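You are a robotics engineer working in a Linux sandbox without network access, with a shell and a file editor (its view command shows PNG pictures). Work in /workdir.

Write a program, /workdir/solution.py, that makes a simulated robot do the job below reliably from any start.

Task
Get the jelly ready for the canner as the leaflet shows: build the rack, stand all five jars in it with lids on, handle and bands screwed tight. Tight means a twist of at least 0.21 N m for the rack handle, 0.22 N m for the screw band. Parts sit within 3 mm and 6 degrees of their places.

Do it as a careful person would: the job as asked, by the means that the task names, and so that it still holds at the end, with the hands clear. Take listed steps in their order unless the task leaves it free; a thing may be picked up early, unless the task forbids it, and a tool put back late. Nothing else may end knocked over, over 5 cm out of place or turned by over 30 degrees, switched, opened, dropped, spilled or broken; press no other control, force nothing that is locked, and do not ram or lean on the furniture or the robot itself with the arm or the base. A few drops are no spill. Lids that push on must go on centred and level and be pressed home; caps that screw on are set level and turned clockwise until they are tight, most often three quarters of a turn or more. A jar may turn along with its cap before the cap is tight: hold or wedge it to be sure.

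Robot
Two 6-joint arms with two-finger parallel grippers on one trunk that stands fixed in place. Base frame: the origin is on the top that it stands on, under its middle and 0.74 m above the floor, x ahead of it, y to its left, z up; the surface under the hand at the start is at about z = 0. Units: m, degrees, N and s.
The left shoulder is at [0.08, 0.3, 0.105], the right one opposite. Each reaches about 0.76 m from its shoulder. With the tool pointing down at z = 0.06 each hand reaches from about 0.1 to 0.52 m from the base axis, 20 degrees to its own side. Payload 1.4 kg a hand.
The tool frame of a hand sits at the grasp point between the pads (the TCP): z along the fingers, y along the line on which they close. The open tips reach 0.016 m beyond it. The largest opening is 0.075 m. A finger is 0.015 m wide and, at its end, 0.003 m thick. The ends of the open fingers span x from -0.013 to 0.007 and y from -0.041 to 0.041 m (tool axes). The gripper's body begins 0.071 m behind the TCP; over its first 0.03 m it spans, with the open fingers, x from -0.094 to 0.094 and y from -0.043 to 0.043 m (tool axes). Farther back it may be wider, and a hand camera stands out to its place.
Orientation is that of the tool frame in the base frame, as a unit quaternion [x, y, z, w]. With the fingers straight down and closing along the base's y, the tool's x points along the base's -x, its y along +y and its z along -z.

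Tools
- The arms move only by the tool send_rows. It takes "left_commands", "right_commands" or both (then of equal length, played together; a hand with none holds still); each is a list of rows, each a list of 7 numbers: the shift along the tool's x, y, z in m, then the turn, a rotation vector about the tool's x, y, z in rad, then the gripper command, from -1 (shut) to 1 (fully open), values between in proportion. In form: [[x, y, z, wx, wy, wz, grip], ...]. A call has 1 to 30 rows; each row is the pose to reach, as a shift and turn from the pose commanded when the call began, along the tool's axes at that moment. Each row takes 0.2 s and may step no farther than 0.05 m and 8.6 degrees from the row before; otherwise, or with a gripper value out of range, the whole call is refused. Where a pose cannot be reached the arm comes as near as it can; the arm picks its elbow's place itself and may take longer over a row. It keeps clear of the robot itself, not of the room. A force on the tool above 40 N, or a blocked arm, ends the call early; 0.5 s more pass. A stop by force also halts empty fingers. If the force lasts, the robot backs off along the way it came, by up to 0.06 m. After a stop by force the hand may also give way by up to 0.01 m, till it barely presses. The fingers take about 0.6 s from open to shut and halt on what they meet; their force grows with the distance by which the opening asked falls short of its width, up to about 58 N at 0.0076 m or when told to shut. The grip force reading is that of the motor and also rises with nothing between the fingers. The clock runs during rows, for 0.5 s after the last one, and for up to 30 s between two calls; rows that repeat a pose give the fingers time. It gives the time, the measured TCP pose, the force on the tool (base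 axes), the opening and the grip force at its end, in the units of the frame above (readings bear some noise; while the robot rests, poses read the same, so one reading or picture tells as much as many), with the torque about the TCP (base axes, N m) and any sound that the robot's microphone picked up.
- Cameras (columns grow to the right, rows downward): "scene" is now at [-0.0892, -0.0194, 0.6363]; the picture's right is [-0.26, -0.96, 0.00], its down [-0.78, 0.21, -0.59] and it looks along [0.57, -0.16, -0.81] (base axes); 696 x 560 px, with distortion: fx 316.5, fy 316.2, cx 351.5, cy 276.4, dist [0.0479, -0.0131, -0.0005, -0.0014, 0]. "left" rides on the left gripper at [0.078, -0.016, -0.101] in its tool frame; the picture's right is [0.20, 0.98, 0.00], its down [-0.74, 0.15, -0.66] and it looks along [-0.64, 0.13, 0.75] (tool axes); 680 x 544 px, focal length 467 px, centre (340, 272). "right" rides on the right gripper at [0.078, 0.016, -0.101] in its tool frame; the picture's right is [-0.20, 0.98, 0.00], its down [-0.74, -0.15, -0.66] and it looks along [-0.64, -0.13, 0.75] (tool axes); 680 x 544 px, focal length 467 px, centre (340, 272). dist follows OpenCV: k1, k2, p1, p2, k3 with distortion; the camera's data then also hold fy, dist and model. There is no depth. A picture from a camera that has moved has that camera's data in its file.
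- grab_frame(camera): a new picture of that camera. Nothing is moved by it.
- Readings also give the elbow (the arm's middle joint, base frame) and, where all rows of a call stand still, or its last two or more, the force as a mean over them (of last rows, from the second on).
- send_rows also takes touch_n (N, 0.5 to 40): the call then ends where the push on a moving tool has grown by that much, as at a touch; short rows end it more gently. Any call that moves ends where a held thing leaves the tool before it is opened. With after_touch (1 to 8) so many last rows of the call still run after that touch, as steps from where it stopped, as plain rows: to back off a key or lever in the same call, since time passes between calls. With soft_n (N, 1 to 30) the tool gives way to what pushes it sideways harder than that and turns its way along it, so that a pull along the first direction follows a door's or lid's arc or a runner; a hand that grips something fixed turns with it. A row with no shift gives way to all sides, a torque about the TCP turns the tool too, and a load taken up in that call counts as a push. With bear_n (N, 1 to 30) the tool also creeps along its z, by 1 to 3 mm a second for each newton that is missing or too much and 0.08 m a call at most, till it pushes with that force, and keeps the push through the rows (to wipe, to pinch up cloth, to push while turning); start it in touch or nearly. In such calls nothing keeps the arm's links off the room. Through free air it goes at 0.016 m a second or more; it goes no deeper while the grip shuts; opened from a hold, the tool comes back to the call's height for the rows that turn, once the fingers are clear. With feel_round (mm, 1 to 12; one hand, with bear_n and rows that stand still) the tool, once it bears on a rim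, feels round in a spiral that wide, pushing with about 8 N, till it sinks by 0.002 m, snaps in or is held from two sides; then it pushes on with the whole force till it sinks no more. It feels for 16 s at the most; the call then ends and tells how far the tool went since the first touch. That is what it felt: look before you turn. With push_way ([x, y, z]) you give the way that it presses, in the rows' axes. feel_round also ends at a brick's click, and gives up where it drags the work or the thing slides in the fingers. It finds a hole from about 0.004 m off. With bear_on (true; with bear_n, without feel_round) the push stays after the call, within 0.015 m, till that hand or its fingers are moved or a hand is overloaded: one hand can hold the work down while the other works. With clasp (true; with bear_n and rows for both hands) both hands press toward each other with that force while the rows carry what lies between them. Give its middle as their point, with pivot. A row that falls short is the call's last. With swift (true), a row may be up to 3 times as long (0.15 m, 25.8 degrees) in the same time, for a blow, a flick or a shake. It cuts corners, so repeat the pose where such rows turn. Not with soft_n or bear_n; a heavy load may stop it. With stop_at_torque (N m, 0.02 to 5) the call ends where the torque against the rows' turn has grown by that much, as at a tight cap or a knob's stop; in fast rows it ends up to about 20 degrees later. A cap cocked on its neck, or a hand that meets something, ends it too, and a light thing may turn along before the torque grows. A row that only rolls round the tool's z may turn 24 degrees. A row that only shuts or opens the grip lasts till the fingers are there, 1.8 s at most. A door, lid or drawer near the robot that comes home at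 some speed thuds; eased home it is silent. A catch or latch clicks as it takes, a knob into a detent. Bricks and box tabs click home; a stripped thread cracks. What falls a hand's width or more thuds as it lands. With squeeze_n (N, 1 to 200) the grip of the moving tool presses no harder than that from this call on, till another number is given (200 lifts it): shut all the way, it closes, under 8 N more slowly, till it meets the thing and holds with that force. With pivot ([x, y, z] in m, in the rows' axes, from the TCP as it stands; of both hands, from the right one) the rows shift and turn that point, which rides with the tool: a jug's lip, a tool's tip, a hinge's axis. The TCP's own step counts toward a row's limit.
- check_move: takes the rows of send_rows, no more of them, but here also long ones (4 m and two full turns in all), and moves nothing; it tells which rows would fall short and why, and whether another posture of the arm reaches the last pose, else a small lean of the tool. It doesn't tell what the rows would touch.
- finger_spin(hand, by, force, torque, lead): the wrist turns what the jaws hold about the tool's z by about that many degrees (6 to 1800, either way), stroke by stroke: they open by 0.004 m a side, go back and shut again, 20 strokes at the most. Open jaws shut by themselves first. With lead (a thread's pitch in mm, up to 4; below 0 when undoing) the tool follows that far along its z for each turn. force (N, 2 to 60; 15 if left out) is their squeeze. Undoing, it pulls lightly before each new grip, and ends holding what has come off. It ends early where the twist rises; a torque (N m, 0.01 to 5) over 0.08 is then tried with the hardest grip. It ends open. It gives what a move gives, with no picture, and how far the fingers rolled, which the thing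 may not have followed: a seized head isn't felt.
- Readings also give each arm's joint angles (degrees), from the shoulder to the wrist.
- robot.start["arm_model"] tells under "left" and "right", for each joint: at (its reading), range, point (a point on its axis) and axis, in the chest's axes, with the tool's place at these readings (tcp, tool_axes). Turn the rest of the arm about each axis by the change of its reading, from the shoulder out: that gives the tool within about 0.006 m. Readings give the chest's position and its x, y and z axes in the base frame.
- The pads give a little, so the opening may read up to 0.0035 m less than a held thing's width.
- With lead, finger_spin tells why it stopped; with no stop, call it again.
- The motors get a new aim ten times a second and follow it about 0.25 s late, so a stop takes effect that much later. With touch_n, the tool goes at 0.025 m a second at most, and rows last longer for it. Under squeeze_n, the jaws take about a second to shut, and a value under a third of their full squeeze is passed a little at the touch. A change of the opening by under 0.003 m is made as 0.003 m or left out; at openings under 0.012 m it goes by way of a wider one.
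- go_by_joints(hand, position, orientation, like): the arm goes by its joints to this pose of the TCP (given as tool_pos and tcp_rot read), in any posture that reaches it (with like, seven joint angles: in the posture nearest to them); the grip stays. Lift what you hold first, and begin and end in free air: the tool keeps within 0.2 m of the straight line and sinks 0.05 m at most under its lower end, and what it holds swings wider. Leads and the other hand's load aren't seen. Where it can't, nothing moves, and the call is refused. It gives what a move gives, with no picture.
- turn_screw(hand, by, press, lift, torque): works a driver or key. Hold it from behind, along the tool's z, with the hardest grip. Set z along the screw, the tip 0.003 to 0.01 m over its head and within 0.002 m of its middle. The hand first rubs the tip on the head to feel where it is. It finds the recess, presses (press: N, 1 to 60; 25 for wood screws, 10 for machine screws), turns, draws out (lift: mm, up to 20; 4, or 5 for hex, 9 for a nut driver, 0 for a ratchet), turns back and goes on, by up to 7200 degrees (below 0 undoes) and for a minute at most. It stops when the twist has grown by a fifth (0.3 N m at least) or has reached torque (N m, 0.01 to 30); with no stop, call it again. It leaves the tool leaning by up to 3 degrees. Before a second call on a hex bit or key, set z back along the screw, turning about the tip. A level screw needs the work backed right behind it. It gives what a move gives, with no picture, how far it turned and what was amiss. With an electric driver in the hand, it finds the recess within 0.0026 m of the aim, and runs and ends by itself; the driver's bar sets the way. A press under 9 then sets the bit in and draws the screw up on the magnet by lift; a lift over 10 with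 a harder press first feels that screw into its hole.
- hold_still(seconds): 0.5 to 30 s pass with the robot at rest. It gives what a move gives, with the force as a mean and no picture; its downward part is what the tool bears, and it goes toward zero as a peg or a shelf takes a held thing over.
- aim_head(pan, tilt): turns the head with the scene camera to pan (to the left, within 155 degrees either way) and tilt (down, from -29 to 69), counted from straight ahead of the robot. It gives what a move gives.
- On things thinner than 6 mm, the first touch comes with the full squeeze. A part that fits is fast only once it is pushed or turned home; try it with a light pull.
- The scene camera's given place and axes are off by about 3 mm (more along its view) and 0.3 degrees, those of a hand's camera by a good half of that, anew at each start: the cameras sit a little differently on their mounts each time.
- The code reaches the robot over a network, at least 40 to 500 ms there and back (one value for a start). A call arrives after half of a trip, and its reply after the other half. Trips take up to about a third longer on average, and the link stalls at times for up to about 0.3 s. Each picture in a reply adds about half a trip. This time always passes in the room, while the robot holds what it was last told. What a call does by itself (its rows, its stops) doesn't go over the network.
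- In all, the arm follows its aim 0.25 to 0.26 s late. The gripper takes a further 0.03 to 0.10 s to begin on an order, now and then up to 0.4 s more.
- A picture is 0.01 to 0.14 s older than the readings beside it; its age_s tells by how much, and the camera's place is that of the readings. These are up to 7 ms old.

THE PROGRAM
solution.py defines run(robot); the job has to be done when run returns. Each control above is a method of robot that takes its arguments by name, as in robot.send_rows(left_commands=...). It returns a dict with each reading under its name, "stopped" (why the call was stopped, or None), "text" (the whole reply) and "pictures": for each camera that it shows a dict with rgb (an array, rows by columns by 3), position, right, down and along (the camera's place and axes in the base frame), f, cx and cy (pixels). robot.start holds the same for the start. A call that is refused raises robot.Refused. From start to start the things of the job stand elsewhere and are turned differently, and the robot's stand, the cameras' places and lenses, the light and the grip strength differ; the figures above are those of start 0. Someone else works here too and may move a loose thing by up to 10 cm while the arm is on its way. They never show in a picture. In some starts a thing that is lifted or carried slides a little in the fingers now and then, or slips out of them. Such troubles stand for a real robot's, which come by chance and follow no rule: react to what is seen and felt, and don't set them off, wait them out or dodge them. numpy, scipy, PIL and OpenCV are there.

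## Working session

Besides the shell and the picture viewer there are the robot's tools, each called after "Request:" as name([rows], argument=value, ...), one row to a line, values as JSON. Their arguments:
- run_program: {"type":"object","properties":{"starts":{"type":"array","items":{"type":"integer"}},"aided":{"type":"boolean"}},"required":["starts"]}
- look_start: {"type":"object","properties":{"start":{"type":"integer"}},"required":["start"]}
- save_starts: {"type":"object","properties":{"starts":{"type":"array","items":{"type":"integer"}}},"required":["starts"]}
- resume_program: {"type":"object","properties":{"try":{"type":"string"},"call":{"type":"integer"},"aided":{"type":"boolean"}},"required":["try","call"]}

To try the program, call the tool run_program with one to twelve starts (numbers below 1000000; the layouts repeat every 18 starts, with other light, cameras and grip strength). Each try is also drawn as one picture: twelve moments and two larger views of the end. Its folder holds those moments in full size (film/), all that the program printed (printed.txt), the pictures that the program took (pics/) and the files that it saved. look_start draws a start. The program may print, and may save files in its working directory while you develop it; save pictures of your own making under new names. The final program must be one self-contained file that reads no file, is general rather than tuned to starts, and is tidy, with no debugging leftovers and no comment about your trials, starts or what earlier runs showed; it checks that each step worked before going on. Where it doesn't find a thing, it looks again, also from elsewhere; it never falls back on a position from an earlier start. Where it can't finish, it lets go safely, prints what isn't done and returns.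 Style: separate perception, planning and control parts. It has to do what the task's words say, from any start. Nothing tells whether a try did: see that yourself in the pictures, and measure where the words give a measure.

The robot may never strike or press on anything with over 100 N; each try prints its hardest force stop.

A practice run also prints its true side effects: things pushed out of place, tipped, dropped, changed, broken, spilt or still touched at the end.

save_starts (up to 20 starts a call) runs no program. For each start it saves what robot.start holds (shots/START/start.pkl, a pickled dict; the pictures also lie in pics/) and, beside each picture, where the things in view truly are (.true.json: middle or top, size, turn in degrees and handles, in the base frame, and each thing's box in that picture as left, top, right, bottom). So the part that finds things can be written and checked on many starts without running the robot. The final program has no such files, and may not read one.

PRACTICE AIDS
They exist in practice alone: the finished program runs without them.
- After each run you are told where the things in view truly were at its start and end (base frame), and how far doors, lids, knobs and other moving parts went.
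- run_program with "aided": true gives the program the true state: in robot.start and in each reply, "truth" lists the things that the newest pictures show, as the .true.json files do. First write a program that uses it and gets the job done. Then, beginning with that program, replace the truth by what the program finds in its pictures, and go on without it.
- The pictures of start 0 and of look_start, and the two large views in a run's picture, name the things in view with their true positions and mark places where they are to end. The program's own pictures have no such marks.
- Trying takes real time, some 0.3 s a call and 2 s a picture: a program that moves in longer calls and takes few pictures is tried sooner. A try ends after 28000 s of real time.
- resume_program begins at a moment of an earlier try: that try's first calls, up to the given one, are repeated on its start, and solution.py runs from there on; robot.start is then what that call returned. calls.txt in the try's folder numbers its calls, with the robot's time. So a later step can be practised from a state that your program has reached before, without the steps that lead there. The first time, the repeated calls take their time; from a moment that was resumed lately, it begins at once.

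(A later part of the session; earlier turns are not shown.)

```bash
cd /workdir; cat dev/src/23_parts.py dev/src/25_world.py dev/src/26_close.py
```

```text
# ---------------------------------------------------------------------------
# The parts
# ---------------------------------------------------------------------------

LEANS = (-30, -20, -10, 0, 10, 20, 30, 40)
STEEP_LEANS = (-90, -75, -60, -52, -45, -38, 45, 52, 60, 75, 90)
CROSS_LEANS = (-120, -105, -90, -75, -60, 75, 90, 105, 120)


@dataclass(frozen=True)
class Grip:
    """A way to hold a part between the pads."""

    height: float           # of the gripped spot over the part's foot
    width: float
    depth: float = 0.008    # how far beyond the TCP that spot lies
    squeeze: float = 25
    leans: tuple = LEANS    # angles in degrees that the hand may make with the part's axis
    play: float = 0.016     # how much wider the fingers open to pass it

    @property
    def opening(self):
        return self.width + self.play


@dataclass(eq=False)
class Kind:
    """What is known of a sort of part. Heights count from its foot."""

    name: str
    shape: Turned
    hull: list              # cylinders (radius, from, to) that enclose it
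    marks: list             # spots (colour, point, size) by which it shows from afar
    least: tuple            # how well those marks and its outline have to show
    rests: list             # poses in which it may lie on a level top
    seat: float             # height of its foot in the finished rack
    entry: float            # height of its foot where it begins to go into that seat
    grips: list             # the first is the one by which it is put there
    count: int = 1
    falls: tuple = ()       # further poses in which it may lie once it has been dropped
    slack: float = 0.0003   # how far off its seat's axis it may be as it goes in
    folds: int = 36         # turns about its z that leave it the same
    weight: float = 0.1
    tilt: float = 1.0       # how far it may be tipped on its way
    seat_leans: tuple = (-30, 40)    # how far the hand may lean, in degrees, and still see it go in


def lying(middle, height, headings, slope=0.0):
    """Poses on the side, with the point `middle` of the axis over the origin at that height."""
    return [pose(rot(UP * np.radians(angle)) @ rot((0, np.pi / 2 - slope, 0)), height * UP) @ pose(place=-middle * UP)
            for angle in headings]


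RINGS = [0.0658 * heading(0.4 * np.pi * k) for k in range(5)]
STUD_TOP, PUCK_TOP, KNOB, BAND_ON_JAR = 0.053, 0.017, 0.099, 0.0513
BAND_SECTION = np.array([(22.4, 0), (24.6, 0), (24.6, 13.5), (17.1, 13.5)]) / 1000
JAR_BODY = [(0, 3.4), (23.2, 3.4), (23.2, 40.6), (17.45, 47.7)]
JAR_RIMS = [(23.2, 3.4), (23.2, 40.6), (26, 2.2)]
JAR_WALLS = [[(23.2, 3.4), (23.2, 40.6)], [(26, 1), (26, 40.6)], [(23.2, 40.6), (17.45, 47.7)]]
LIDDED_JAR = Turned(JAR_BODY + [(17.45, 62), (22, 62), (22, 63.3), (0, 63.3)],
                    JAR_RIMS + [(22, 62), (22, 63.3), (8, 63.3)], JAR_WALLS)
PLATE = Turned([(0, 0), (30, 0), (30, 6), (0, 6)], [(104, 6)])

SPACER = Kind(
    'spacer', Turned([(4.35, 0), (10, 0), (10, 26), (4.35, 26)],
                     [(9.3, 26), (5.05, 26), (10, 0.75), (5.05, 0)], [[(10, 1), (10, 25)]]),
    hull=[(0.01, 0, 0.026)], marks=[('steel', z * UP, 0.005) for z in (0.007, 0.019)], least=(0.25, 0.45),
    rests=[pose()] + lying(0.013, 0.01, range(0, 180, 20)), seat=0.006, entry=STUD_TOP,
    grips=[Grip(0.019, 0.02, squeeze=20, leans=LEANS + STEEP_LEANS)])
DIVIDER = Kind(
    'divider', Wheel(([(4.6, 0), (13, 0), (13, 14), (4.6, 14)], [(12.3, 14), (4.6, 14)], [[(13, 3), (13, 13)]]),
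                     [middle + 0.0019 * UP for middle in RINGS], 0.02945, 0.0016),
    hull=[(0.097, 0, 0.0035), (0.013, 0, 0.014)],
    marks=[('steel', middle + 0.0295 * out, 0.002) for middle in RINGS for out in ring(8)[0]], least=(0.025, 0.42),
    rests=[pose(rot(UP * np.radians(angle))) for angle in range(0, 72, 4)], seat=0.032, entry=STUD_TOP, folds=5,
    grips=[Grip(0.009, 0.025, 0.0115, 40)], weight=0.5)
HANDLE = Kind(
    'handle', Wheel(([(0, 0), (8.3, 0), (9, 0.7), (9, 11.3), (5, 15.3), (5, 86.3), (11, 86.3), (14.4, 87.7),
                      (15.8, 91.1), (15.8, 106.9), (14.4, 110.3), (11, 111.7), (0, 111.7)], [(9, 0.7), (9, 11.3)],
                     [[(9, 0.7), (9, 11.3)], [(5, 15.3), (5, 86.3)], [(15.8, 91.1), (15.8, 106.9)]]),
                    [0.0911 * UP, 0.1069 * UP], 0.011, 0.0048),
    hull=[(0.009, 0, 0.086), (0.016, 0.086, 0.112)],
    marks=[('knob', KNOB * UP, 0.008)] + [('steel', z * UP, 0.003) for z in np.arange(0.005, 0.08, 0.014)],
    least=(0.08, 0.52), rests=[pose()] + lying(KNOB, 0.0165, range(0, 360, 6), 0.078), seat=0.046, entry=STUD_TOP,
    grips=[Grip(KNOB, 0.0316, 0.003, 40, (15,) + LEANS + STEEP_LEANS)]
    + [Grip(height, 0.01, 0.011, 40, CROSS_LEANS, 0.012) for height in (0.055, 0.03)],
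    weight=0.5, seat_leans=(-60, 20))
JAR = Kind(
    'jar', Turned(JAR_BODY + [(17.45, 53.6), (0, 53.6)], JAR_RIMS + [(17.45, 53.6), (20.8, 61), (17.6, 61)], JAR_WALLS),
    hull=[(0.026, 0, 0.047), (0.022, 0.047, 0.062)],
    marks=[('jelly', 0.012 * UP, 0.012)] + [('red', z * UP, 0.012) for z in (0.005, 0.025, 0.05)], least=(0.25, 0.25),
    rests=[pose()], falls=lying(0.031, 0.026, range(0, 360, 20)), seat=0.006, entry=0.036, count=5, slack=0.0007,
    grips=[Grip(0.055, 0.042, leans=LEANS + STEEP_LEANS)], weight=1.3, tilt=0.2)
LID = Kind(
    'lid', Turned([(0, 0), (22, 0), (22, 1.3), (0, 1.3)], [(22, 1.3), (22, 0), (8, 1.3)]),
    hull=[(0.022, 0, 0.002)], marks=[('steel', np.zeros(3), 0.012)], least=(0.3, 0.6),
    rests=[pose(place=0.011 * UP)], falls=[pose(place=0.002 * UP)], seat=0.068, entry=0.07, count=5, slack=0.0004,
    grips=[Grip(0.0005, 0.044, 0.0122, 8)])
BAND = Kind(
    'band', Turned([(22.4, 0), (24.6, 0), (24.5, 12.8), (23.85, 13.5), (17.1, 13.5), (17.1, 12.5), (22.4, 12.5)],
                   [(23.85, 13.5), (17.1, 13.5), (24.6, 0.1), (24.25, 2.35), (22.4, 0)], [[(24.55, 3), (24.55, 12)]]),
    hull=[(0.0246, 0, 0.0135)], marks=[('gold', 0.021 * out + 0.012 * UP, 0.004) for out in ring(10)[0]],
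    least=(0.08, 0.45), rests=[pose()], seat=0.062, entry=0.0693, count=5,
    falls=[pose(rot((0, np.pi, 0)), 0.0135 * UP)] + lying(0.00675, 0.0246, range(0, 360, 20)),
    grips=[Grip(0.008, 0.0495, 0.009, leans=LEANS + (-135, -120, -90, -60, -45, 45, 60, 90, 120, 135))])
SEALED_JAR = replace(
    JAR, name='sealed jar',
    shape=Turned(JAR_BODY + [(17.45, 51.3), (24.6, 51.3), (24.5, 64.1), (23.85, 64.8), (0, 64.8)],
                 JAR_RIMS + [(23.85, 64.8), (17.1, 64.8), (24.6, 51.4), (24.25, 53.65)],
                 JAR_WALLS + [[(24.55, 54.3), (24.55, 63.3)]]),
    hull=[(0.026, 0, 0.065)], marks=[('red', z * UP, 0.012) for z in (0.008, 0.03)] + [('gold', 0.058 * UP, 0.012)],
    least=(0.1, 0.25), grips=[Grip(BAND_ON_JAR + 0.008, 0.0495, 0.009, 60, LEANS + STEEP_LEANS)], weight=1.4, tilt=0.3)
GLASS_GRIP = Grip(0.016, 0.052, 0.004, 60, play=0.023)
KINDS = (SPACER, DIVIDER, HANDLE, JAR, LID, BAND)    # in the leaflet's order


def hull_points(kind, frame):
    return apply(frame, np.vstack([ring(int(8 + 500 * radius))[0] * radius + z * UP for radius, low, high in kind.hull
                                   for z in np.linspace(low, high, int((high - low) / 0.012) + 2)]))


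@dataclass(eq=False)
class Part:
    kind: Kind
    frame: np.ndarray
    sure: bool = False    # seen from close by, or set down by a hand

    @property
    def middle(self):
        return apply(self.frame, self.kind.hull[-1][2] / 2 * UP)

    @property
    def upright(self):
        return abs(self.frame[2, 2]) > 0.7

    def near(self, others, reach):
        return any(distance(self.middle, other.middle) < reach for other in others)

    def columns(self):
        """The room that it takes, as columns for a map of heights."""
        slope = np.hypot(*self.frame[:2, 2])
        ends = [(apply(self.frame, [low * UP, high * UP]), radius) for radius, low, high in self.kind.hull]
        return [(axis, radius, axis[:, 2].max() + radius * slope) for axis, radius in ends]


# ---------------------------------------------------------------------------
# Perception: what is known of the table
# ---------------------------------------------------------------------------

class World:
    """The furniture, the rack with what has been put into it, and the loose parts."""

    def __init__(self):
        self.mats, self.leaflet, self.rack = [], None, None
        self.cloth, self.pucks, self.loose, self.ghosts = [], [], [], []
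        self.placed = {}    # the poses, in the rack's frame, of parts by their kind and place
        self.sealed, self.tight, self.handle_turn = set(), set(), 0.0
        self.upset = set()    # the kinds of which one has been dropped

    def seat(self, kind, place):
        """Where a part belongs, in the rack's frame. Lids and bands belong on their jar, wherever that stands."""
        if kind in (LID, BAND):
            spot = self.placed[JAR, place][:3, 3]
        else:
            spot = apply(self.placed[DIVIDER, 0], RINGS[place]) if kind.count > 1 else np.zeros(3)
        return pose(place=spot * (1, 1, 0) + kind.seat * UP)

    def open_places(self, kind):
        """The places that lack a part of this kind and are ready for it."""
        if kind is SEALED_JAR:
            ready = self.sealed
        elif kind is JAR:
            ready = set(range(5)) - self.sealed if (HANDLE, 0) in self.placed else ()
        else:
            ready = [0] if kind is SPACER else self.places(KINDS[KINDS.index(kind) - 1])
        return [place for place in ready if (kind, place) not in self.placed]

    def places(self, kind):
        return [place for placed, place in self.placed if placed is kind]

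    def not_tight(self, kind):
        screwed = self.places(kind) if kind in (HANDLE, BAND, SEALED_JAR) else ()
        return [place for place in screwed if (kind, place) not in self.tight]

    def wanted(self, kind):
        """How many parts of a kind have yet to go into the rack."""
        total = len(self.sealed) if kind is SEALED_JAR else kind.count - len(self.sealed) * (kind.count > 1)
        return total - len(self.places(kind))

    def missing(self, kind):
        return self.wanted(kind) > sum(part.kind is kind for part in self.loose)

    def undone(self):
        kinds = (*KINDS, SEALED_JAR)
        return ([f'{self.wanted(kind)} {kind.name}(s) not in the rack' for kind in kinds if self.wanted(kind)]
                + [f'a {kind.name} not screwed tight' for kind in kinds for _ in self.not_tight(kind)])

    def in_rack(self, point):
        return distance(point, self.rack[:3, 3]) < PLATE_RADIUS

    def rests(self, kind):
        return [*kind.rests, *kind.falls] if kind in self.upset else kind.rests

    def take(self, part):
        if part in self.loose:
            self.loose.remove(part)
            on_puck = part.kind is LID and abs(part.frame[2, 3] - PUCK_TOP - 0.002) < 0.004
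            if on_puck and all(distance(part.middle, puck) > 0.03 for puck in self.pucks):
                self.pucks.append(part.frame[:3, 3])

    def put(self, kind, place):
        self.placed[kind, place] = self.seat(kind, place)

    def unseat(self, kind, place):
        """Counts a part in the rack as a loose one again."""
        self.loose.append(Part(kind, self.rack @ self.placed.pop((kind, place)), sure=True))
        self.upset.add(kind)

    def seal(self, place, band):
        """Counts a jar, its lid and its band, which has this pose, as one thing from now on."""
        for kind in (JAR, LID, BAND):
            del self.placed[kind, place]
        self.sealed.add(place)
        self.placed[SEALED_JAR, place] = levelled(inverse(self.rack) @ band, JAR.seat)

    def lose(self, part):
        """Notes that a part is not where it seemed to be."""
        if part in self.loose:
            self.loose.remove(part)
            self.ghosts.append(part)

    def doubt(self, kind):
        """Gives up the loose parts of a kind, so that others are looked for."""
        for part in [part for part in self.loose if part.kind is kind]:
            self.lose(part)

    def racked(self, skip=None):
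        """The parts in the rack, but for those in the place to be skipped."""
        return [Part(kind, self.rack @ frame) for (kind, place), frame in self.placed.items()
                if kind.count == 1 or place != skip]

    def inside_mat(self, point):
        """How far a point lies inside the edge of a mat; below 0 outside them."""
        return max(np.min(MAT_CORNERS[2, :2] - np.abs(apply(inverse(mat), point)[:2])) for mat in self.mats)

    def ground(self, point, radius=0.0):
        """The height of what a thing of this radius stands on."""
        return MAT_TOP * (self.inside_mat(point) > -radius)

    def grounds(self, point):
        """The heights that the ground may have at a point that is only roughly known, the likelier first."""
        return list(dict.fromkeys(self.ground(point, radius) for radius in (0, 0.012, -0.012)))

    def beside_mats(self):
        """The strips outside the mats, as columns. They hold a basket with a cloth in it, or a low tray."""
        strips = []
        for mat, sign in zip(sorted(self.mats, key=lambda mat: mat[1, 3]), (-1, 1)):
            corners = mat[:3, 3] * (1, 1, 0) + STRIP_CORNERS * (1, sign, 0)
            basket = any(abs(outline[:, 1].mean() - corners[:, 1].mean()) < 0.15 for outline in self.cloth)
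            strips.append((corners, 0.023, 0.085) if basket else (corners, 0, 0.043))
        return strips

    def columns(self, without=None, skip=None):
        """All that an arm has to keep clear of, each as a ground outline, a radius round it and a height."""
        columns = [(np.zeros(3), 0.06, 0.05), (np.zeros(3), 0.035, 0.7), (self.rack[:3, 3], PLATE_RADIUS, PLATE_TOP),
                   (self.rack[:3, 3], 0.004, STUD_TOP), *self.beside_mats()]
        for base in BASES.values():
            columns += [(base, 0.052, 0.14), (base + MAT_CORNERS * (0.25, 0.75, 0), 0, 0.008)]
        for part in np.linspace(0, 1, 24):
            edge = apply(self.leaflet, LEAFLET_CORNERS[1:3] + 1.5 * part * (LEAFLET_CORNERS[0] - LEAFLET_CORNERS[1]))
            columns.append((edge, 0.005, edge[0, 2] + 0.01))
        columns += [(apply(mat, MAT_CORNERS), 0, MAT_TOP) for mat in self.mats]
        columns += [(outline, 0, 0.105) for outline in self.cloth] + [(puck, 0.012, PUCK_TOP) for puck in self.pucks]
        parts = [part for part in self.loose + self.racked(skip) if without not in (part, part.kind)]
        return columns + [column for part in parts for column in part.columns()]

    def find_furniture(self, view):
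        """Finds the mats, the leaflet and the rack plate. Returns whether all are known."""
        overview = Overview(view)
        if len(mats := overview.find_mats()) == 2:
            self.mats = mats
            cloth = cv2.morphologyEx((overview.plan('cloth', 0.08) > 0.7).view(np.uint8), cv2.MORPH_OPEN, np.ones((7, 7)))
            outlines = cv2.findContours(cloth * self.zone(0.34), cv2.RETR_EXTERNAL, cv2.CHAIN_APPROX_SIMPLE)[0]
            self.cloth = [Overview.GRID[tuple(cv2.convexHull(outline)[:, 0].T[::-1])] for outline in outlines]
        self.leaflet = next(iter(overview.find_leaflet()), self.leaflet)
        self.rack = next(iter(overview.find_plate()), self.rack)
        return len(self.mats) == 2 and self.leaflet is not None and self.rack is not None

    def follow_plate(self, view):
        """Notes the rack's new place if a picture shows that it has been shifted."""
        for plate in Overview(view).find_plate():
            if 0.015 < distance(plate[:3, 3], self.rack[:3, 3]) < 0.13:
                self.rack = pose(self.rack[:3, :3], plate[:3, 3] * (1, 1, 0))

    def zone(self, beyond):
        """The cells of an overview that lie at most so far to the side of the mats' middles."""
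        sides = [mat[1, 3] for mat in self.mats]
        x, y = Overview.GRID[..., 0], Overview.GRID[..., 1]
        return (y > min(sides) - beyond) & (y < max(sides) + beyond) & (x < self.mats[0][0, 3] + 0.33)

    def open_zone(self):
        """The cells of an overview where a loose part may lie."""
        zone = self.zone(0.24).view(np.uint8)
        behind_leaflet = apply(self.leaflet, np.vstack([LEAFLET_CORNERS[1:3], LEAFLET_CORNERS[[3, 0]] * (2, 1.3, 0)]))
        strips = [corners + MAT_CORNERS * (0.2, 0, 0) + (0.03, 0, 0) for corners, _, _ in self.beside_mats()]
        for corners in [behind_leaflet] + strips:
            cells = (corners - Overview.GRID[0, 0])[:, 1::-1] / Overview.CELL
            cv2.fillConvexPoly(zone, cells.round().astype(np.int32), 0)
        return zone

    def update(self, view):
        """Checks the loose parts against a picture and adds missing ones."""
        overview, zone = Overview(view), self.open_zone()
        for part in self.racked():
            view.hide(hull_points(part.kind, part.frame), 2)
        for kind in (SEALED_JAR, JAR, BAND, HANDLE, DIVIDER, LID, SPACER):
            if kind is DIVIDER:
                view.hide(apply(self.rack, ring(20)[0] * PLATE_RADIUS + PLATE_TOP * UP), 1)
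                view.hide(apply(self.leaflet, LEAFLET_CORNERS + np.outer((0.04, 0.008, -0.008, -0.04), (0, 1, 0))), 1)
            if self.wanted(kind):
                self.update_kind(overview, zone, kind, self.wanted(kind))
            for part in self.loose:
                if part.kind is kind:
                    view.hide(hull_points(kind, part.frame), 2)

    def update_kind(self, overview, zone, kind, wanted):
        view = overview.view
        spots = [(Part(kind, shifted(frame, self.ground(frame[:3, 3]) * UP)), colour)
                 for frame, colour in overview.candidates(kind, self.rests(kind), zone, wanted + 4)
                 if colour > kind.least[0]]
        known = [part for part in self.loose if part.kind is kind]
        kept = [part for part in known if part.sure or part.near([spot for spot, _ in spots], 0.02)
                or view.shows(view.project(hull_points(kind, part.frame))).mean() < 0.8]
        ghosts = [ghost for ghost in self.ghosts if ghost.kind is kind]
        found = [(self.refine(view, spot) * colour, spot) for spot, colour in spots
                 if len(kept) < wanted and not spot.near(ghosts, 0.015)]
        for merit, spot in sorted(found, key=first, reverse=True):
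            if merit and len(kept) < wanted and not spot.near(kept, 0.03):
                kept.append(spot)
        unseen = [part for part in known if part not in kept][:wanted - len(kept)]
        self.loose = [part for part in self.loose if part.kind is not kind] + kept + unseen

    def refine(self, view, part):
        """Fits a part that shows by its colours to the picture's edges. Returns how well it fits, or 0."""
        kind, spread = part.kind, (0.008, 0.008, 0.003, 0.06, 0.06, 0.1)
        guesses = attitudes(view, self, part) if kind is SPACER or kind in self.upset else [part.frame]
        if kind is HANDLE and not part.upright:
            guesses = list(handle_poses(view, self, part))
        fits = [fit_outline(view, kind.shape, [guess], spread, 0.012) for guess in guesses]
        part.frame, fit = max([(fits[0][0], fits[0][1] + 0.11)] + fits, key=second)
        if part.upright and kind is not HANDLE:
            height = kind.rests[0][2, 3] + self.ground(part.middle, 0.8 * min(kind.hull[0][0], 0.03))
            foot = view.on_level(view.project(part.frame[:3, 3]), height)
            part.frame = pose(rot(UP * bearing(part.frame[:3, 0])), foot)
        fit = min(fit, max(map(second, fits)))
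        return fit * (fit > kind.least[1]) * (1 + 0.15 * part.upright)


# ---------------------------------------------------------------------------
# Perception: close looks with a hand's camera
# ---------------------------------------------------------------------------

GOOD_FIT = 0.42
RACK_ON_PLATE = pose(rot(UP * 0.1 * np.pi), -PLATE_TOP * UP)    # the leaflet has a ring between two spokes of holes
STANDING = np.array([0.003, 0.003, 0.002, 0.012, 0.012, 0.02])


def levelled(frame, height=None):
    """The frame stood upright, at its own height or the one given."""
    up = frame[:3, 2] * np.sign(frame[2, 2])
    place = frame[:3, 3] if height is None else frame[:3, 3] * (1, 1, 0) + height * UP
    return pose(rot(np.cross(up, UP)) @ frame[:3, :3], place)


def hide_part(view, part, spare=0.0):
    """Masks a part, but for the openings in it."""
    out = ring(20)[0]
    if part.kind is BAND and not spare:
        for ways in zip(out, np.roll(out, 1, 0)):
            view.hide(apply(part.frame, [way * radius + z * UP for way in ways for radius, z in BAND_SECTION]), 2)
        return
    for radius, low, high in part.kind.hull if part.kind is not DIVIDER else part.kind.hull[1:]:
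        view.hide(apply(part.frame, np.vstack([out * (radius + spare) + z * UP for z in (low, high + spare)])))


def hide_nearer(view, parts, point):
    for part in parts:
        if distance(part.middle, view.eye) < distance(point, view.eye) - 0.02:
            hide_part(view, part, 0.001)


def attitudes(view, world, part):
    """A part in every way that it may stand or lie, on the same line of sight. From afar these look alike."""
    kind, axis = part.kind, part.frame[:3, 2]
    if kind in (DIVIDER, HANDLE):
        return [part.frame]
    poses = []
    for rest in world.rests(kind):
        way = rest[:3, 2] * (-1 if kind is SPACER and rest[:3, 2] @ axis < 0 else 1)
        turn = Rotation.align_vectors([way], [axis])[0].as_matrix() @ part.frame[:3, :3]
        middle = view.on_level(view.project(part.middle), Part(kind, rest).middle[2] + world.ground(part.middle))
        poses.append(pose(turn, middle - kind.hull[-1][2] / 2 * way))
    return poses


def handle_poses(view, world, handle):
    """A lying handle swung a little about its knob, with either end on whatever may be under it."""
    seen, axis = apply(handle.frame, KNOB * UP), handle.frame[:3, 2]
    for swing, below_knob in itertools.product((0, -0.1, 0.1, -0.22, 0.22), world.grounds(seen)):
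        knob = view.on_level(view.project(seen), below_knob + 0.0165)
        foot = knob * (1, 1, 0) - KNOB * heading(bearing(axis) + swing)
        for below_foot in world.grounds(foot):
            way = unit(knob - foot - (below_foot + 0.009) * UP)
            yield pose(rot(np.cross(axis, way)) @ handle.frame[:3, :3], knob - KNOB * way)


def resting_poses(view, world, part):
    """How a part that is about there may rest. A jar or a band may stand aslant over a mat's edge."""
    radius, point = part.kind.hull[0][0], part.frame[:3, 3]
    if part.kind is HANDLE and not part.upright:
        return [part.frame, *handle_poses(view, world, part)]
    if part.frame[2, 2] < 0.7 or part.kind not in (JAR, BAND) or abs(world.inside_mat(point)) > radius + 0.012:
        return [part.frame]
    inward = unit([world.inside_mat(point + 0.001 * axis) - world.inside_mat(point) for axis in np.eye(3)])
    turn = levelled(part.frame)[:3, :3]
    return [part.frame] + [pose(rot(slope * np.cross(inward, UP)) @ turn, point * (1, 1, 0) + height * UP)
                           for slope, height in ((0, 0), (0, MAT_TOP), (0.17, 0.004), (0.28, 0.0065))]


def locate(view, world, part, search):
    """The pose of a part that lies within `search` of where it is thought to, or None."""
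    hide_nearer(view, [other for other in world.loose + world.racked() if other is not part], part.middle)
    shape, spread = part.kind.shape, (search / 2, search / 2, 0.003, 0.04, 0.04, 0.15)
    frame, fit = fit_outline(view, shape, resting_poses(view, world, part), spread, search)
    if part.kind is HANDLE:
        again = fit_outline(view, shape, resting_poses(view, world, Part(HANDLE, frame)), spread, search / 2)
        frame, fit = max((frame, fit), again, key=second)
    elif part.kind is SPACER or part.kind in world.upset:
        other, other_fit = fit_outline(view, shape, attitudes(view, world, part), spread, search)
        frame, fit = (other, other_fit) if other_fit > fit + 0.03 else (frame, fit)
    note('locate', part.kind.name, fit=fit, at=frame, moved=gap(part.frame, frame), truth=(part.kind, frame))  #dev
    if fit < GOOD_FIT:
        return None
    return levelled(frame) if abs(frame[2, 2]) > 0.998 else frame


def locate_in_hand(view, tool, cargo, grip):
    """The cargo's pose in tool axes, or None. Between flat pads it can slide and swivel."""
    pads = apply(cargo.frame, grip.height * UP)
    for angles, search, enough in (((0, -0.08, 0.08), 0.005, 0.6), ((-0.18, 0.18, -0.3, 0.3, 0), 0.012, GOOD_FIT)):
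        guesses = [tool @ pose(rot((0, angle, 0)), pads) @ shifted(cargo.frame, -pads) for angle in angles]
        frame, fit = fit_outline(view, cargo.kind.shape, guesses, (0.6 * search, 0.001, 0.6 * search, 0.03, 0.08, 0.03),
                                 search, tool[:3, :3])
        note('in hand', cargo.kind.name, fit=fit, moved=gap(cargo.frame, inverse(tool) @ frame))  #dev
        if fit > enough * (0.6 if cargo.kind is DIVIDER else 1):
            return inverse(tool) @ frame
    return None


def locate_rack(view, world, wide=False):
    """The rack's pose by the holes in its plate, else by the outlines of its parts, or None."""
    if sighting := sight_plate(view, world.rack[:3, 3]):
        rack = view.frame @ sighting[0] @ RACK_ON_PLATE
        rack = rack @ fifths(rack, world.rack)
        note('plate', n=sighting[1], moved=gap(world.rack, rack))  #dev
    else:
        parts = [(part.kind.shape, inverse(world.rack) @ part.frame) for part in world.racked()]
        guesses = [world.rack @ pose(rot(UP * angle)) for angle in (np.linspace(-0.6, 0.6, 13) if wide else [0])]
        rack, fit = fit_outline(view, Group([(PLATE, pose())] + parts), guesses, STANDING, 0.015 if wide else 0.008)
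        note('rack', fit=fit, moved=gap(world.rack, rack))  #dev
        if fit < (1 if wide else 0.7) * GOOD_FIT:
            return None
    world.rack = levelled(rack, 0)
    return rack


def locate_racked(view, world, shape, frame, place):
    """The pose of something that stands about there in a place of the rack, or None."""
    hide_nearer(view, world.racked(place), frame[:3, 3])
    found, fit = fit_outline(view, shape, [frame], STANDING, 0.007)
    note('racked', fit=fit, moved=gap(frame, found))  #dev
    return found if fit > GOOD_FIT else None


def locate_seat(view, world, kind, place):
    """The pose that a part is to take in the rack, as this picture shows it, or None."""
    if kind not in (LID, BAND):
        rack = locate_rack(view, world)
        return None if rack is None else rack @ world.seat(kind, place)
    shape = JAR.shape if kind is LID else LIDDED_JAR
    if (jar := locate_racked(view, world, shape, world.rack @ world.placed[JAR, place], place)) is None:
        return None
    world.placed[JAR, place] = levelled(inverse(world.rack) @ jar, JAR.seat)
    if kind is LID:
        return jar @ pose(place=(LID.seat - JAR.seat) * UP)
    guess = jar @ pose(place=(LID.seat - JAR.seat) * UP)
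    lid, fit = fit_outline(view, LID.shape, [guess], (0.002, 0.002, 0.001, 0.03, 0.03, 0.001), 0.007)
    note('lid', fit=fit, moved=gap(guess, lid), truth=(LID, lid), truth2=(JAR, jar))  #dev
    return shifted(lid if fit > GOOD_FIT else guess, (BAND.seat - LID.seat) * UP)


def measure_seated(view, world, kind, place):
    """How far a part in the rack is off its place, as a shift and a turn, or None. Notes how it stands."""
    rack = world.rack if kind in (LID, BAND) else locate_rack(view, world)
    found = None if rack is None else locate_racked(view, world, kind.shape, rack @ world.placed[kind, place], place)
    if found is None:
        return None
    found = inverse(rack) @ found
    world.placed[kind, place] = levelled(found, kind.seat)
    return gap(world.seat(kind, place), found)


def sits_well(kind, off):
    """Judges what `measure_seated` gives. All but a lid were felt to go home, even if they don't show."""
    if off is None:
        return kind is not LID
    turned_off = kind is DIVIDER and abs(off[5]) > 0.05
    return np.hypot(off[0], off[1]) < (0.003 if kind is LID else 0.005) and off[2] < 0.004 and not turned_off


def locate_carried(view, carrier, frame):
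    """The pose of the sealed jar that another hand holds about there, or None."""
    for finger in finger_slices(carrier.width):
        view.hide(apply(carrier.tool, finger[:3].reshape(-1, 3)), 6)
    found, fit = fit_outline(view, SEALED_JAR.shape, [frame], (0.004, 0.004, 0.004, 0.02, 0.02, 0.02), 0.012)
    note('carried', fit=fit, moved=gap(frame, found))  #dev
    return found if fit > GOOD_FIT else None
```

```bash
cd /workdir; cat dev/src/40_arm.py dev/x2.py; cat dev/watch.py
```

```text
# ---------------------------------------------------------------------------
# Control: one arm
# ---------------------------------------------------------------------------

FRICTION = np.radians([0.3, 0.75, 0.5, 0.45, 0.52, 0.48])    # how far a moving joint trails its aim
FLEX = np.radians([0, 0.03, 0.02, 0.45, 0.4, 0])              # bend beyond the motor, per N m
BACKLASH = np.radians([0.18, 0.06, 0.04, 0.03, 0.1, 0.04])
STAND_TILT = np.array([0, -0.016, 0])
STIFFNESS = np.array([80, 80, 80, 40, 10, 10.0])             # N m a radian


def eased(rows):
    """Shares of a way, one for each row, that slow down toward its end."""
    return np.sin(np.linspace(0, 0.45 * np.pi, int(1.4 * rows) + 3)[1:]) / np.sin(0.45 * np.pi)


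class ArmModel:
    """What lies between an arm's readings and where its hand and camera truly are."""

    # The unknowns: offsets of the joints, the camera's seat, the links' flex, and the shift and tilt of the whole arm.
    SPREAD = np.r_[np.repeat([0.01, 0.04, 0.0004, 0.003], 3), 0.6, 1.5, 0.3, 0.6, np.full(3, 0.003), 0.005, 0.005]

    def __init__(self, side, mount, home, values=None):
        """At the joint readings `home`, those of the start, the tool is about where it is read to be."""
        self.side, self.home = side, home
        self.values = np.zeros(len(self.SPREAD)) if values is None else values
        self.offset = self.values[:6]
        self.mount = mount @ nudge(self.values[6:12])
        self.flex = FLEX * (1 + np.r_[0, self.values[12:16], 0])
        tilt = pose(rot(np.r_[self.values[19:21], 0] + STAND_TILT))
        astray = forward(side, self.true_joints(home, 0), tilt) - forward(side, home)
        self.stand = shifted(tilt, self.values[16:19] - astray[:3, 3])

    def links(self, q):
        return link_frames(self.side, q, self.stand)

    def tool(self, q):
        return forward(self.side, q, self.stand)

    def true_joints(self, read, ways, torques=None):
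        torques = gravity_torques(read) if torques is None else torques
        return read + self.offset + self.flex * torques - BACKLASH * ways

    def read_joints(self, true, ways=0):
        read = true - self.offset
        return read - self.flex * gravity_torques(read) + BACKLASH * ways

    def joints(self, tool, margin=0.02):
        """Joints for a true tool pose if the arm can get there, else None."""
        q = solve_joints(self.side, inverse(self.stand) @ tool)
        if q is None:
            return None
        read = q - self.offset
        return q if np.all((read > JOINT_LOW + margin) & (read < JOINT_HIGH - margin)) else None


class Setback(Exception):
    """A step has not gone as planned."""


class Link:
    """The line to the robot. It passes each reply on to both arms."""

    def __init__(self, robot):
        self.robot, self.arms = robot, []

    def call(self, name, **arguments):
        """Uses one of the robot's controls. Returns why that ended early, if it did."""
        try:
            reply = getattr(self.robot, name)(**arguments)
        except self.robot.Refused as refusal:
            raise Setback(f'refused: {refusal}') from refusal
        for arm in self.arms:
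            arm.take_reading(reply)
        return reply.get('stopped')

    def picture(self, camera):
        return self.robot.grab_frame(camera=camera)['pictures'][camera]


class Arm:
    """Moves one arm in true coordinates, leading each soft joint by what it trails."""

    def __init__(self, link, side):
        self.link, self.side = link, side
        self.opening, self.load = FULL_OPENING, 0.0
        self.ways, self.bias, self.friction = np.zeros(6), np.zeros(6), FRICTION.copy()
        self.take_reading(link.robot.start)
        self.aim = self.read.copy()
        self.model = ArmModel(side, camera_mount(side), self.read)
        link.arms.append(self)

    def take_reading(self, reply):
        side = self.side
        angles = np.array(reply[side + '_joint angles'], float)[[0, 1, 3, 4, 5, 6]] - (0, 0, 90, 90, 90, 0)
        q = np.radians(angles) * ((-1, 1, 1, 1, -1, -1) if side == 'left' else 1)
        told = pose(Rotation.from_quat(reply[side + '_tcp_rot']).as_matrix(), reply[side + '_tool_pos'])
        weights = np.array([10, 10, 10, 1, 1, 1.0])
        system = np.vstack([jacobian(side, q) * weights[:, None], np.eye(6)])
        self.read = q + np.linalg.lstsq(system, np.r_[gap(forward(side, q), told) * weights, np.zeros(6)],
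                                        rcond=None)[0]
        self.width = reply[side + '_gripper_width']
        self.force = np.array(reply[side + '_wrist_force'])
        self.torque = np.array(reply[side + '_torque'])

    @property
    def q(self):
        return self.model.true_joints(self.read, self.ways)

    @property
    def tool(self):
        return self.model.tool(self.q)

    def send(self, aims, **options):
        """Plays a list of joint aims."""
        tools, grip = [forward(self.side, self.aim)], float(np.clip(2 * self.opening / FULL_OPENING - 1, -1, 1))
        for aim in aims:
            start, end = tools[-1], forward(self.side, np.clip(aim, JOINT_LOW, JOINT_HIGH))
            step = gap(start, end)
            parts = int(max(np.linalg.norm(step[:3]) / 0.049, np.linalg.norm(step[3:]) / 0.147)) + 1
            tools += [blend(start, end, (k + 1) / parts) for k in range(parts)]
        for k in range(0, len(tools) - 1, 30):
            steps = [inverse(tools[k]) @ tool for tool in tools[k + 1:k + 31]]
            rows = [[*step[:3, 3].tolist(), *rotvec(step[:3, :3]).tolist(), grip] for step in steps]
            if stopped := self.link.call('send_rows', **{self.side + '_commands': rows}, **options):
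                note('stopped', stopped, force=self.force, torque=self.torque, at=self.tool)  #dev
                for arm in self.link.arms:
                    arm.reset_aim()
                raise Setback(f'the {self.side} arm was stopped: {stopped}')
        self.aim = np.clip(aims[-1], JOINT_LOW, JOINT_HIGH)

    def reset_aim(self):
        """Makes the present pose the commanded one, which a stopped call leaves unknown for both arms."""
        self.aim = np.clip(self.read + self.bias, JOINT_LOW, JOINT_HIGH)
        tool = forward(self.side, self.aim)
        self.link.call('go_by_joints', hand=self.side, position=tool[:3, 3].tolist(),
                       orientation=Rotation.from_matrix(tool[:3, :3]).as_quat().tolist())

    def follow(self, path, push=None):
        """Runs through true joint positions, one a row, pressing with the force `push`."""
        last, ways, aims = self.q, self.ways.copy(), []
        moved = np.zeros(6)
        for q in path:
            moving = np.abs(q - last) > 0.002
            moved = np.where(moving & (np.sign(q - last) != ways), 0, moved) + np.abs(q - last) * moving
            ways = np.where(moving, np.sign(q - last), ways)
            last = np.where(moving, q, last)
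            aims.append(self.model.read_joints(q, ways) + self.sag(q, push) + self.friction * ways * (moved > 0))
        self.send(aims)
        self.ways = ways
        if push is None:
            surplus = (self.aim - self.read - self.sag(last) - self.friction * ways) * (moved > 0.03)
            self.bias += 0.25 * np.clip(surplus, -0.006, 0.006)
            self.friction += 0.1 * np.clip(surplus, -0.006, 0.006) * ways

    def sag(self, q, push=None):
        """How far the aim has to lie beyond q to bear the load and to press."""
        force = self.load * UP + (0 if push is None else push)
        return self.bias + jacobian(self.side, q)[:3].T @ force / STIFFNESS

    def pass_through(self, tools, push=None):
        """Runs through true tool poses, one a row."""
        path = [self.model.joints(tool, -0.03) for tool in tools]
        if any(q is None for q in path):
            raise Setback(f"a pose is out of the {self.side} arm's reach")
        self.follow(path, push)

    def move(self, tool, step=0.02):
        """Goes straight to a true tool pose, easing into it."""
        start = self.tool
        way = gap(start, tool)
        rows = max(np.linalg.norm(way[:3]) / step, np.linalg.norm(way[3:]) / 0.14)
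        self.pass_through([blend(start, tool, part) for part in eased(rows)])

    def drive(self, start, end, rows):
        """Runs straight from one joint position to another in about so many rows, easing into it."""
        self.follow(start + np.outer(eased(rows), end - start))

    def turn(self, frame, angle, start=None, push=None):
        """Turns the tool about the axis of a frame, from where it is or from the pose given."""
        start = self.tool if start is None else start
        angles = np.linspace(0, angle, int(abs(angle) / 0.13) + 2)[1:]
        self.pass_through([turned(start, frame, part) for part in angles], push)

    def press(self, force):
        """Presses down with this force where it is; with none, it takes the strain off what it touches."""
        self.follow([self.q] * 2, push=-force * UP)

    def open(self, width):
        self.opening = width
        self.send([self.aim])

    def shut(self, squeeze):
        self.opening = 0.0
        self.send([self.aim], squeeze_n=squeeze)

    def landing(self, q, point, height):
        """These joints with the shoulder alone turned till a point of the tool is at that height."""
        q = q.copy()
        for _ in range(3):
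            at = apply(self.model.tool(q), point)
            q[1] += (at[2] - height) / max(shoulder_lever(self.side, q, at), 0.08)
        return q

    def trim(self, point, goal, slack):
        """Makes small moves of the wrist till the shoulder alone would lower a point of the tool onto the goal.

        Friction lets a joint stop anywhere near its aim, but always in the same place if it comes from one side."""
        lead = np.zeros(6)
        for attempt in range(9):
            q = self.landing(self.q, point, goal[2])
            landed, tolerance = apply(self.model.tool(q), point), slack + 0.00005 * attempt
            miss = (goal - landed)[:2]
            if np.linalg.norm(miss) < tolerance:
                break
            axes, points = joint_lines(self.model.links(q))
            levers = np.cross(axes, landed - points)[:, :2]
            for joints in ([5], [3, 5], [4, 5], [3, 4]):
                change = np.linalg.lstsq(levers[joints].T, miss, rcond=None)[0]
                if np.linalg.norm(levers[joints].T @ change - miss) < 0.7 * tolerance and np.abs(change).max() < 0.035:
                    break
            wanted, end = self.read[joints] + change, self.read + self.sag(self.q)
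            end[joints] += change + 0.8 * self.friction[joints] + lead[joints]
            back = end.copy()
            back[joints] -= np.radians(2.2)
            self.send([back, back, (back + end) / 2, end])
            self.ways[joints] = 1
            lead[joints] += (wanted - self.read[joints]) / (attempt + 1.5)
        note('trim', n=attempt, miss=miss * 1e3)  #dev

    def lower(self, point, height, **options):
        """Slowly lowers a point of the tool toward a height, by the shoulder alone. Returns how low it has got.

        The joints are so soft that a centimetre too far presses with a few newtons only."""
        q = self.q
        end = self.read + self.sag(q) + self.landing(q, point, height) - q + self.friction * (0, 1, 0, 0, 0, 0)
        rows = int(abs(apply(self.tool, point)[2] - height) / 0.002) + 2
        self.send(np.linspace(self.aim, end, rows)[1:], **options)
        self.ways[1] = 1
        return apply(self.tool, point)[2]

    def twist_about(self, frame):
        """The torque on the hand about a frame's axis."""
        return (self.torque + np.cross(self.tool[:3, 3] - frame[:3, 3], self.force)) @ frame[:3, 2]

    def look(self):
        view = View(self.link.picture(self.side), self.tool @ self.model.mount)
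        hide_hand(view, self.tool, self.width)
        return view



def true_near(name, c):
    return min([t for t in Watch.truth if name in t['name']], key=lambda t: distance(t['centre'], c), default=None)

def run(robot):
    job = Job(robot); watch(job); world = job.world
    try:
        job.clear_view(); job.persist(job.find_table); job.persist(job.calibrate)
        place = int(world.rack[0, 3] * 1e4) % 5
        real = world.open_places
        world.open_places = lambda kind: [p for p in real(kind) if kind is not JAR or p == place]
        world.missing = lambda kind: not any(p.kind is kind for p in world.loose)
        def trials(hand, place, room):
            seat = world.rack @ world.seat(BAND, place)
            frame = hand.facing(Spot(seat, place), room)
            level = frame @ inverse(hand.cargo.frame); away = np.cross(level[:3, 1], UP)
            S = [(10, 1.0), (0, 0), (15, 1.2), (6, .7)]; k0 = int(world.rack[1, 3] * 1e4) % 4; bad = 0
            for k in range(19):
                tilt, e = S[(k + k0) % 4] if k < 16 else (0, 0) if k % 2 == 0 else (10, 1.0)
                spin = inverse(seat) @ shifted(tipped(level, frame[:3, 3], np.radians(tilt)) @ hand.cargo.frame, -e / 1e3 * away)
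                entry = hand.aim_at(place, spin); c = entry[:3, 3]
                lid, jar = true_near('flat', c), true_near('jelly', c)
                if jar and jar['foot_top_z'][0] > 0.012 or lid is None or lid['foot_top_z'][0] < .05 or lid['tilt'] > 2 and (bad := bad + 1) > 3:
                    note('END', str(jar), str(lid)); return
                s1 = s2 = 0
                if k >= 16 and not tilt:
                    hand.move(hand.over(entry, 0.002), 0.006)
                    r = job.link.robot.send_rows(**{hand.side + '_commands': [[0, 0, 0, 0, 0, 0, -1]] * 3}, bear_n=6, feel_round=3, push_way=(-hand.tool[2, :3]).tolist())
                    for arm in job.link.arms: arm.take_reading(r)
                    note('FEEL', r['text'][:420].replace('\n', ' '))
                    for arm in job.link.arms: arm.reset_aim()
                    s2 = entry[2, 3] - hand.carried[2, 3]; tilt = -1
                else:
                    deep = 0.0045 if k < 16 else 0.009
                    s1 = s2 = hand.feel_down(entry, max(0.0045, min(0.0224 * np.radians(tilt) + 0.0015, 0.006)))
                    if tilt and s1 > -0.0015:
                        start, now = hand.tool, hand.carried
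                        end = levelled(now, entry[2, 3] - deep) @ inverse(hand.cargo.frame)
                        hand.pass_through([blend(start, end, part) for part in np.linspace(0, 1, 7)[1:]])
                        s2 = entry[2, 3] - hand.carried[2, 3]
                hand.look(); band, l2 = true_near('band', c), true_near('flat', c)
                note('TRIAL', k=k, tilt=tilt, s1=1e3 * s1, s2=1e3 * s2, lid0=lid['tilt'], off=1e3 * (hand.carried - entry)[:2, 3], band=band and (round(1e3 * band['foot_top_z'][0]), band['tilt']), truth=(LID, entry), truth2=(JAR, entry))
                if s2 > 0.0058:
                    hand.turn(levelled(hand.carried), 0.7, push=0.5 * UP)
                hand.move(hand.model.tool(hand.landing(hand.q, hand.foot, entry[2, 3] + 0.014)), 0.006)
            hand.look(); note('END', str(true_near('jelly', c)))
        put_in = Hand.put_in
        def patched(hand, place, room):
            if hand.cargo.kind is not BAND: return put_in(hand, place, room)
            trials(hand, place, room); raise Cap()
        Hand.put_in = patched
        for kind in KINDS:
            for _ in range(4):
                if job.attempt(job.install, kind): break
                job.persist(job.recover)
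            else: raise Cap()
    except Cap: pass
    finally:
        pickle.dump(Watch.log, open('log.pkl', 'wb')); print('t=%.0f real=%.0f' % (Watch.t, time.time() - Watch.t0))

# ---- development only ----
import pickle, time, traceback
np.set_printoptions(precision=2, suppress=True, linewidth=220)
TRUE_NAMES = {'jar': 'jelly', 'sealed jar': 'jelly'}
class Watch:
    log = []; truth = []; t = 0; ncall = 0; npic = 0; job = None; lines = []; t0 = time.time(); marks = []
def _fmt(k, v):
    if k in ('truth', 'truth2'):
        kind, F = v; name = kind if isinstance(kind, str) else TRUE_NAMES.get(kind.name, kind.name)
        c = F[:3, 3] if isinstance(kind, str) else Part(kind, F).middle
        ts = sorted([t for t in Watch.truth if name in t['name']], key=lambda t: distance(t['centre'], c))[:1]
        return ''.join('T[%s %+.0f,%+.0f z%.0f y%d t%d]' % (name[:3], *((np.array(t['centre']) - c)[:2] * 1e3), 1e3 * t['foot_top_z'][0], t['yaw'], t['tilt']) for t in ts)
    if k == 'hop':
        held = inverse(v.tool) @ v.frame
        return '%s grip%d lean%.0f from %s to %s %s cost %.1f q%s' % (v.side, v.part.kind.grips.index(v.grip), np.degrees(np.arctan2(-held[0, 2], -held[2, 2])), _fmt('', v.frame), v.spot.place, _fmt('', v.spot.frame), v.cost, np.degrees(solve_joints(v.side, v.tool)).round().astype(int))
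    if k == 'world':
        return ' '.join('%s%s(%.0f,%.0f)' % (p.kind.name[0], '' if p.upright else '_', *p.middle[:2] * 1e3) for p in v.loose)
    if k == 'trace': return ' < '.join('%s:%d' % (f.name, f.lineno) for f in traceback.extract_tb(__import__('sys').exc_info()[2])[::-1])
    if isinstance(v, np.ndarray) and v.shape == (4, 4): return '(%.0f,%.0f,%.1f t%.0f)' % (*v[:3, 3] * 1e3, np.degrees(np.arccos(np.clip(v[2, 2], -1, 1))))
    if isinstance(v, np.ndarray) and v.shape == (6,) and k in ('moved', 'miss', 'off'): return '%s=(%.1f %.1f %.1f|%.1f %.1f %.1f)' % (k, *v[:3] * 1e3, *np.degrees(v[3:]))
    if isinstance(v, np.ndarray): return '%s=[%s]' % (k, ' '.join(('%.1f' if np.abs(v).max() > 2 else '%.2f') % x for x in v.ravel()))
    return '%s=%.2f' % (k, v) if isinstance(v, float) else '%s=%s' % (k, v)
def note(*words, **kw):
    line = '%5.0f #%d p%d ' % (Watch.t, Watch.ncall, Watch.npic) + ' '.join(words) + ' ' + ' '.join(_fmt(k, v) for k, v in kw.items())
    Watch.lines.append(line)
    if Watch.job:
        with open('notes.txt', 'a') as f: f.write(line + '\n')
def dump_world(w):
    P = lambda p: (p.kind.name, p.frame.copy(), p.sure)
    return dict(mats=w.mats, leaflet=w.leaflet, rack=w.rack, cloth=w.cloth, pucks=list(w.pucks), loose=[P(p) for p in w.loose], ghosts=[P(p) for p in w.ghosts],
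                placed={(k.name, p): f for (k, p), f in w.placed.items()}, tight={(k.name, p) for k, p in w.tight}, sealed=set(w.sealed), upset={k.name for k in w.upset})
class Cap(Exception): pass
class Spy:
    def __init__(s, robot): s._r = robot; s.start = robot.start; s.Refused = robot.Refused
    def __getattr__(s, name):
        f = getattr(s._r, name)
        def g(**kw):
            if Watch.t > 4000 or Watch.job.setbacks > 11: raise Cap()
            r = f(**kw); Watch.ncall += 1; Watch.t = r.get('t', Watch.t)
            if r.get('truth') is not None: Watch.truth = r['truth']
            if r.get('sound'): note('SOUND', str(r['sound']))
            if r.get('pictures'):
                Watch.npic += 1; job = Watch.job
                Watch.log.append(dict(npic=Watch.npic, ncall=Watch.ncall, t=Watch.t, truth=r.get('truth'), pic={c: {k: v for k, v in p.items() if k != 'rgb'} for c, p in r['pictures'].items()}, world=dump_world(job.world),
                    state={side: dict(tool=h.tool, q=h.q, cam=h.tool @ h.model.mount, width=h.width, values=h.model.values, cargo=h.cargo and (h.cargo.kind.name, h.cargo.frame.copy(), h.cargo.kind is SEALED_JAR)) for side, h in job.hands.items()}))
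                if Watch.npic % 20 == 0: pickle.dump(Watch.log, open('log.pkl', 'wb'))
            return r
        return g
def watch(job):
    Watch.job = job; job.link.robot = Spy(job.link.robot)
_run = run
def run(robot):
    try: _run(robot)
    except Cap: print('CAP', Watch.job.world.undone())
    finally:
        pickle.dump(Watch.log, open('log.pkl', 'wb')); print('t=%.0f calls=%d pics=%d real=%.0f cpu=%.0f' % (Watch.t, Watch.ncall, Watch.npic, time.time() - Watch.t0, time.process_time()))
```

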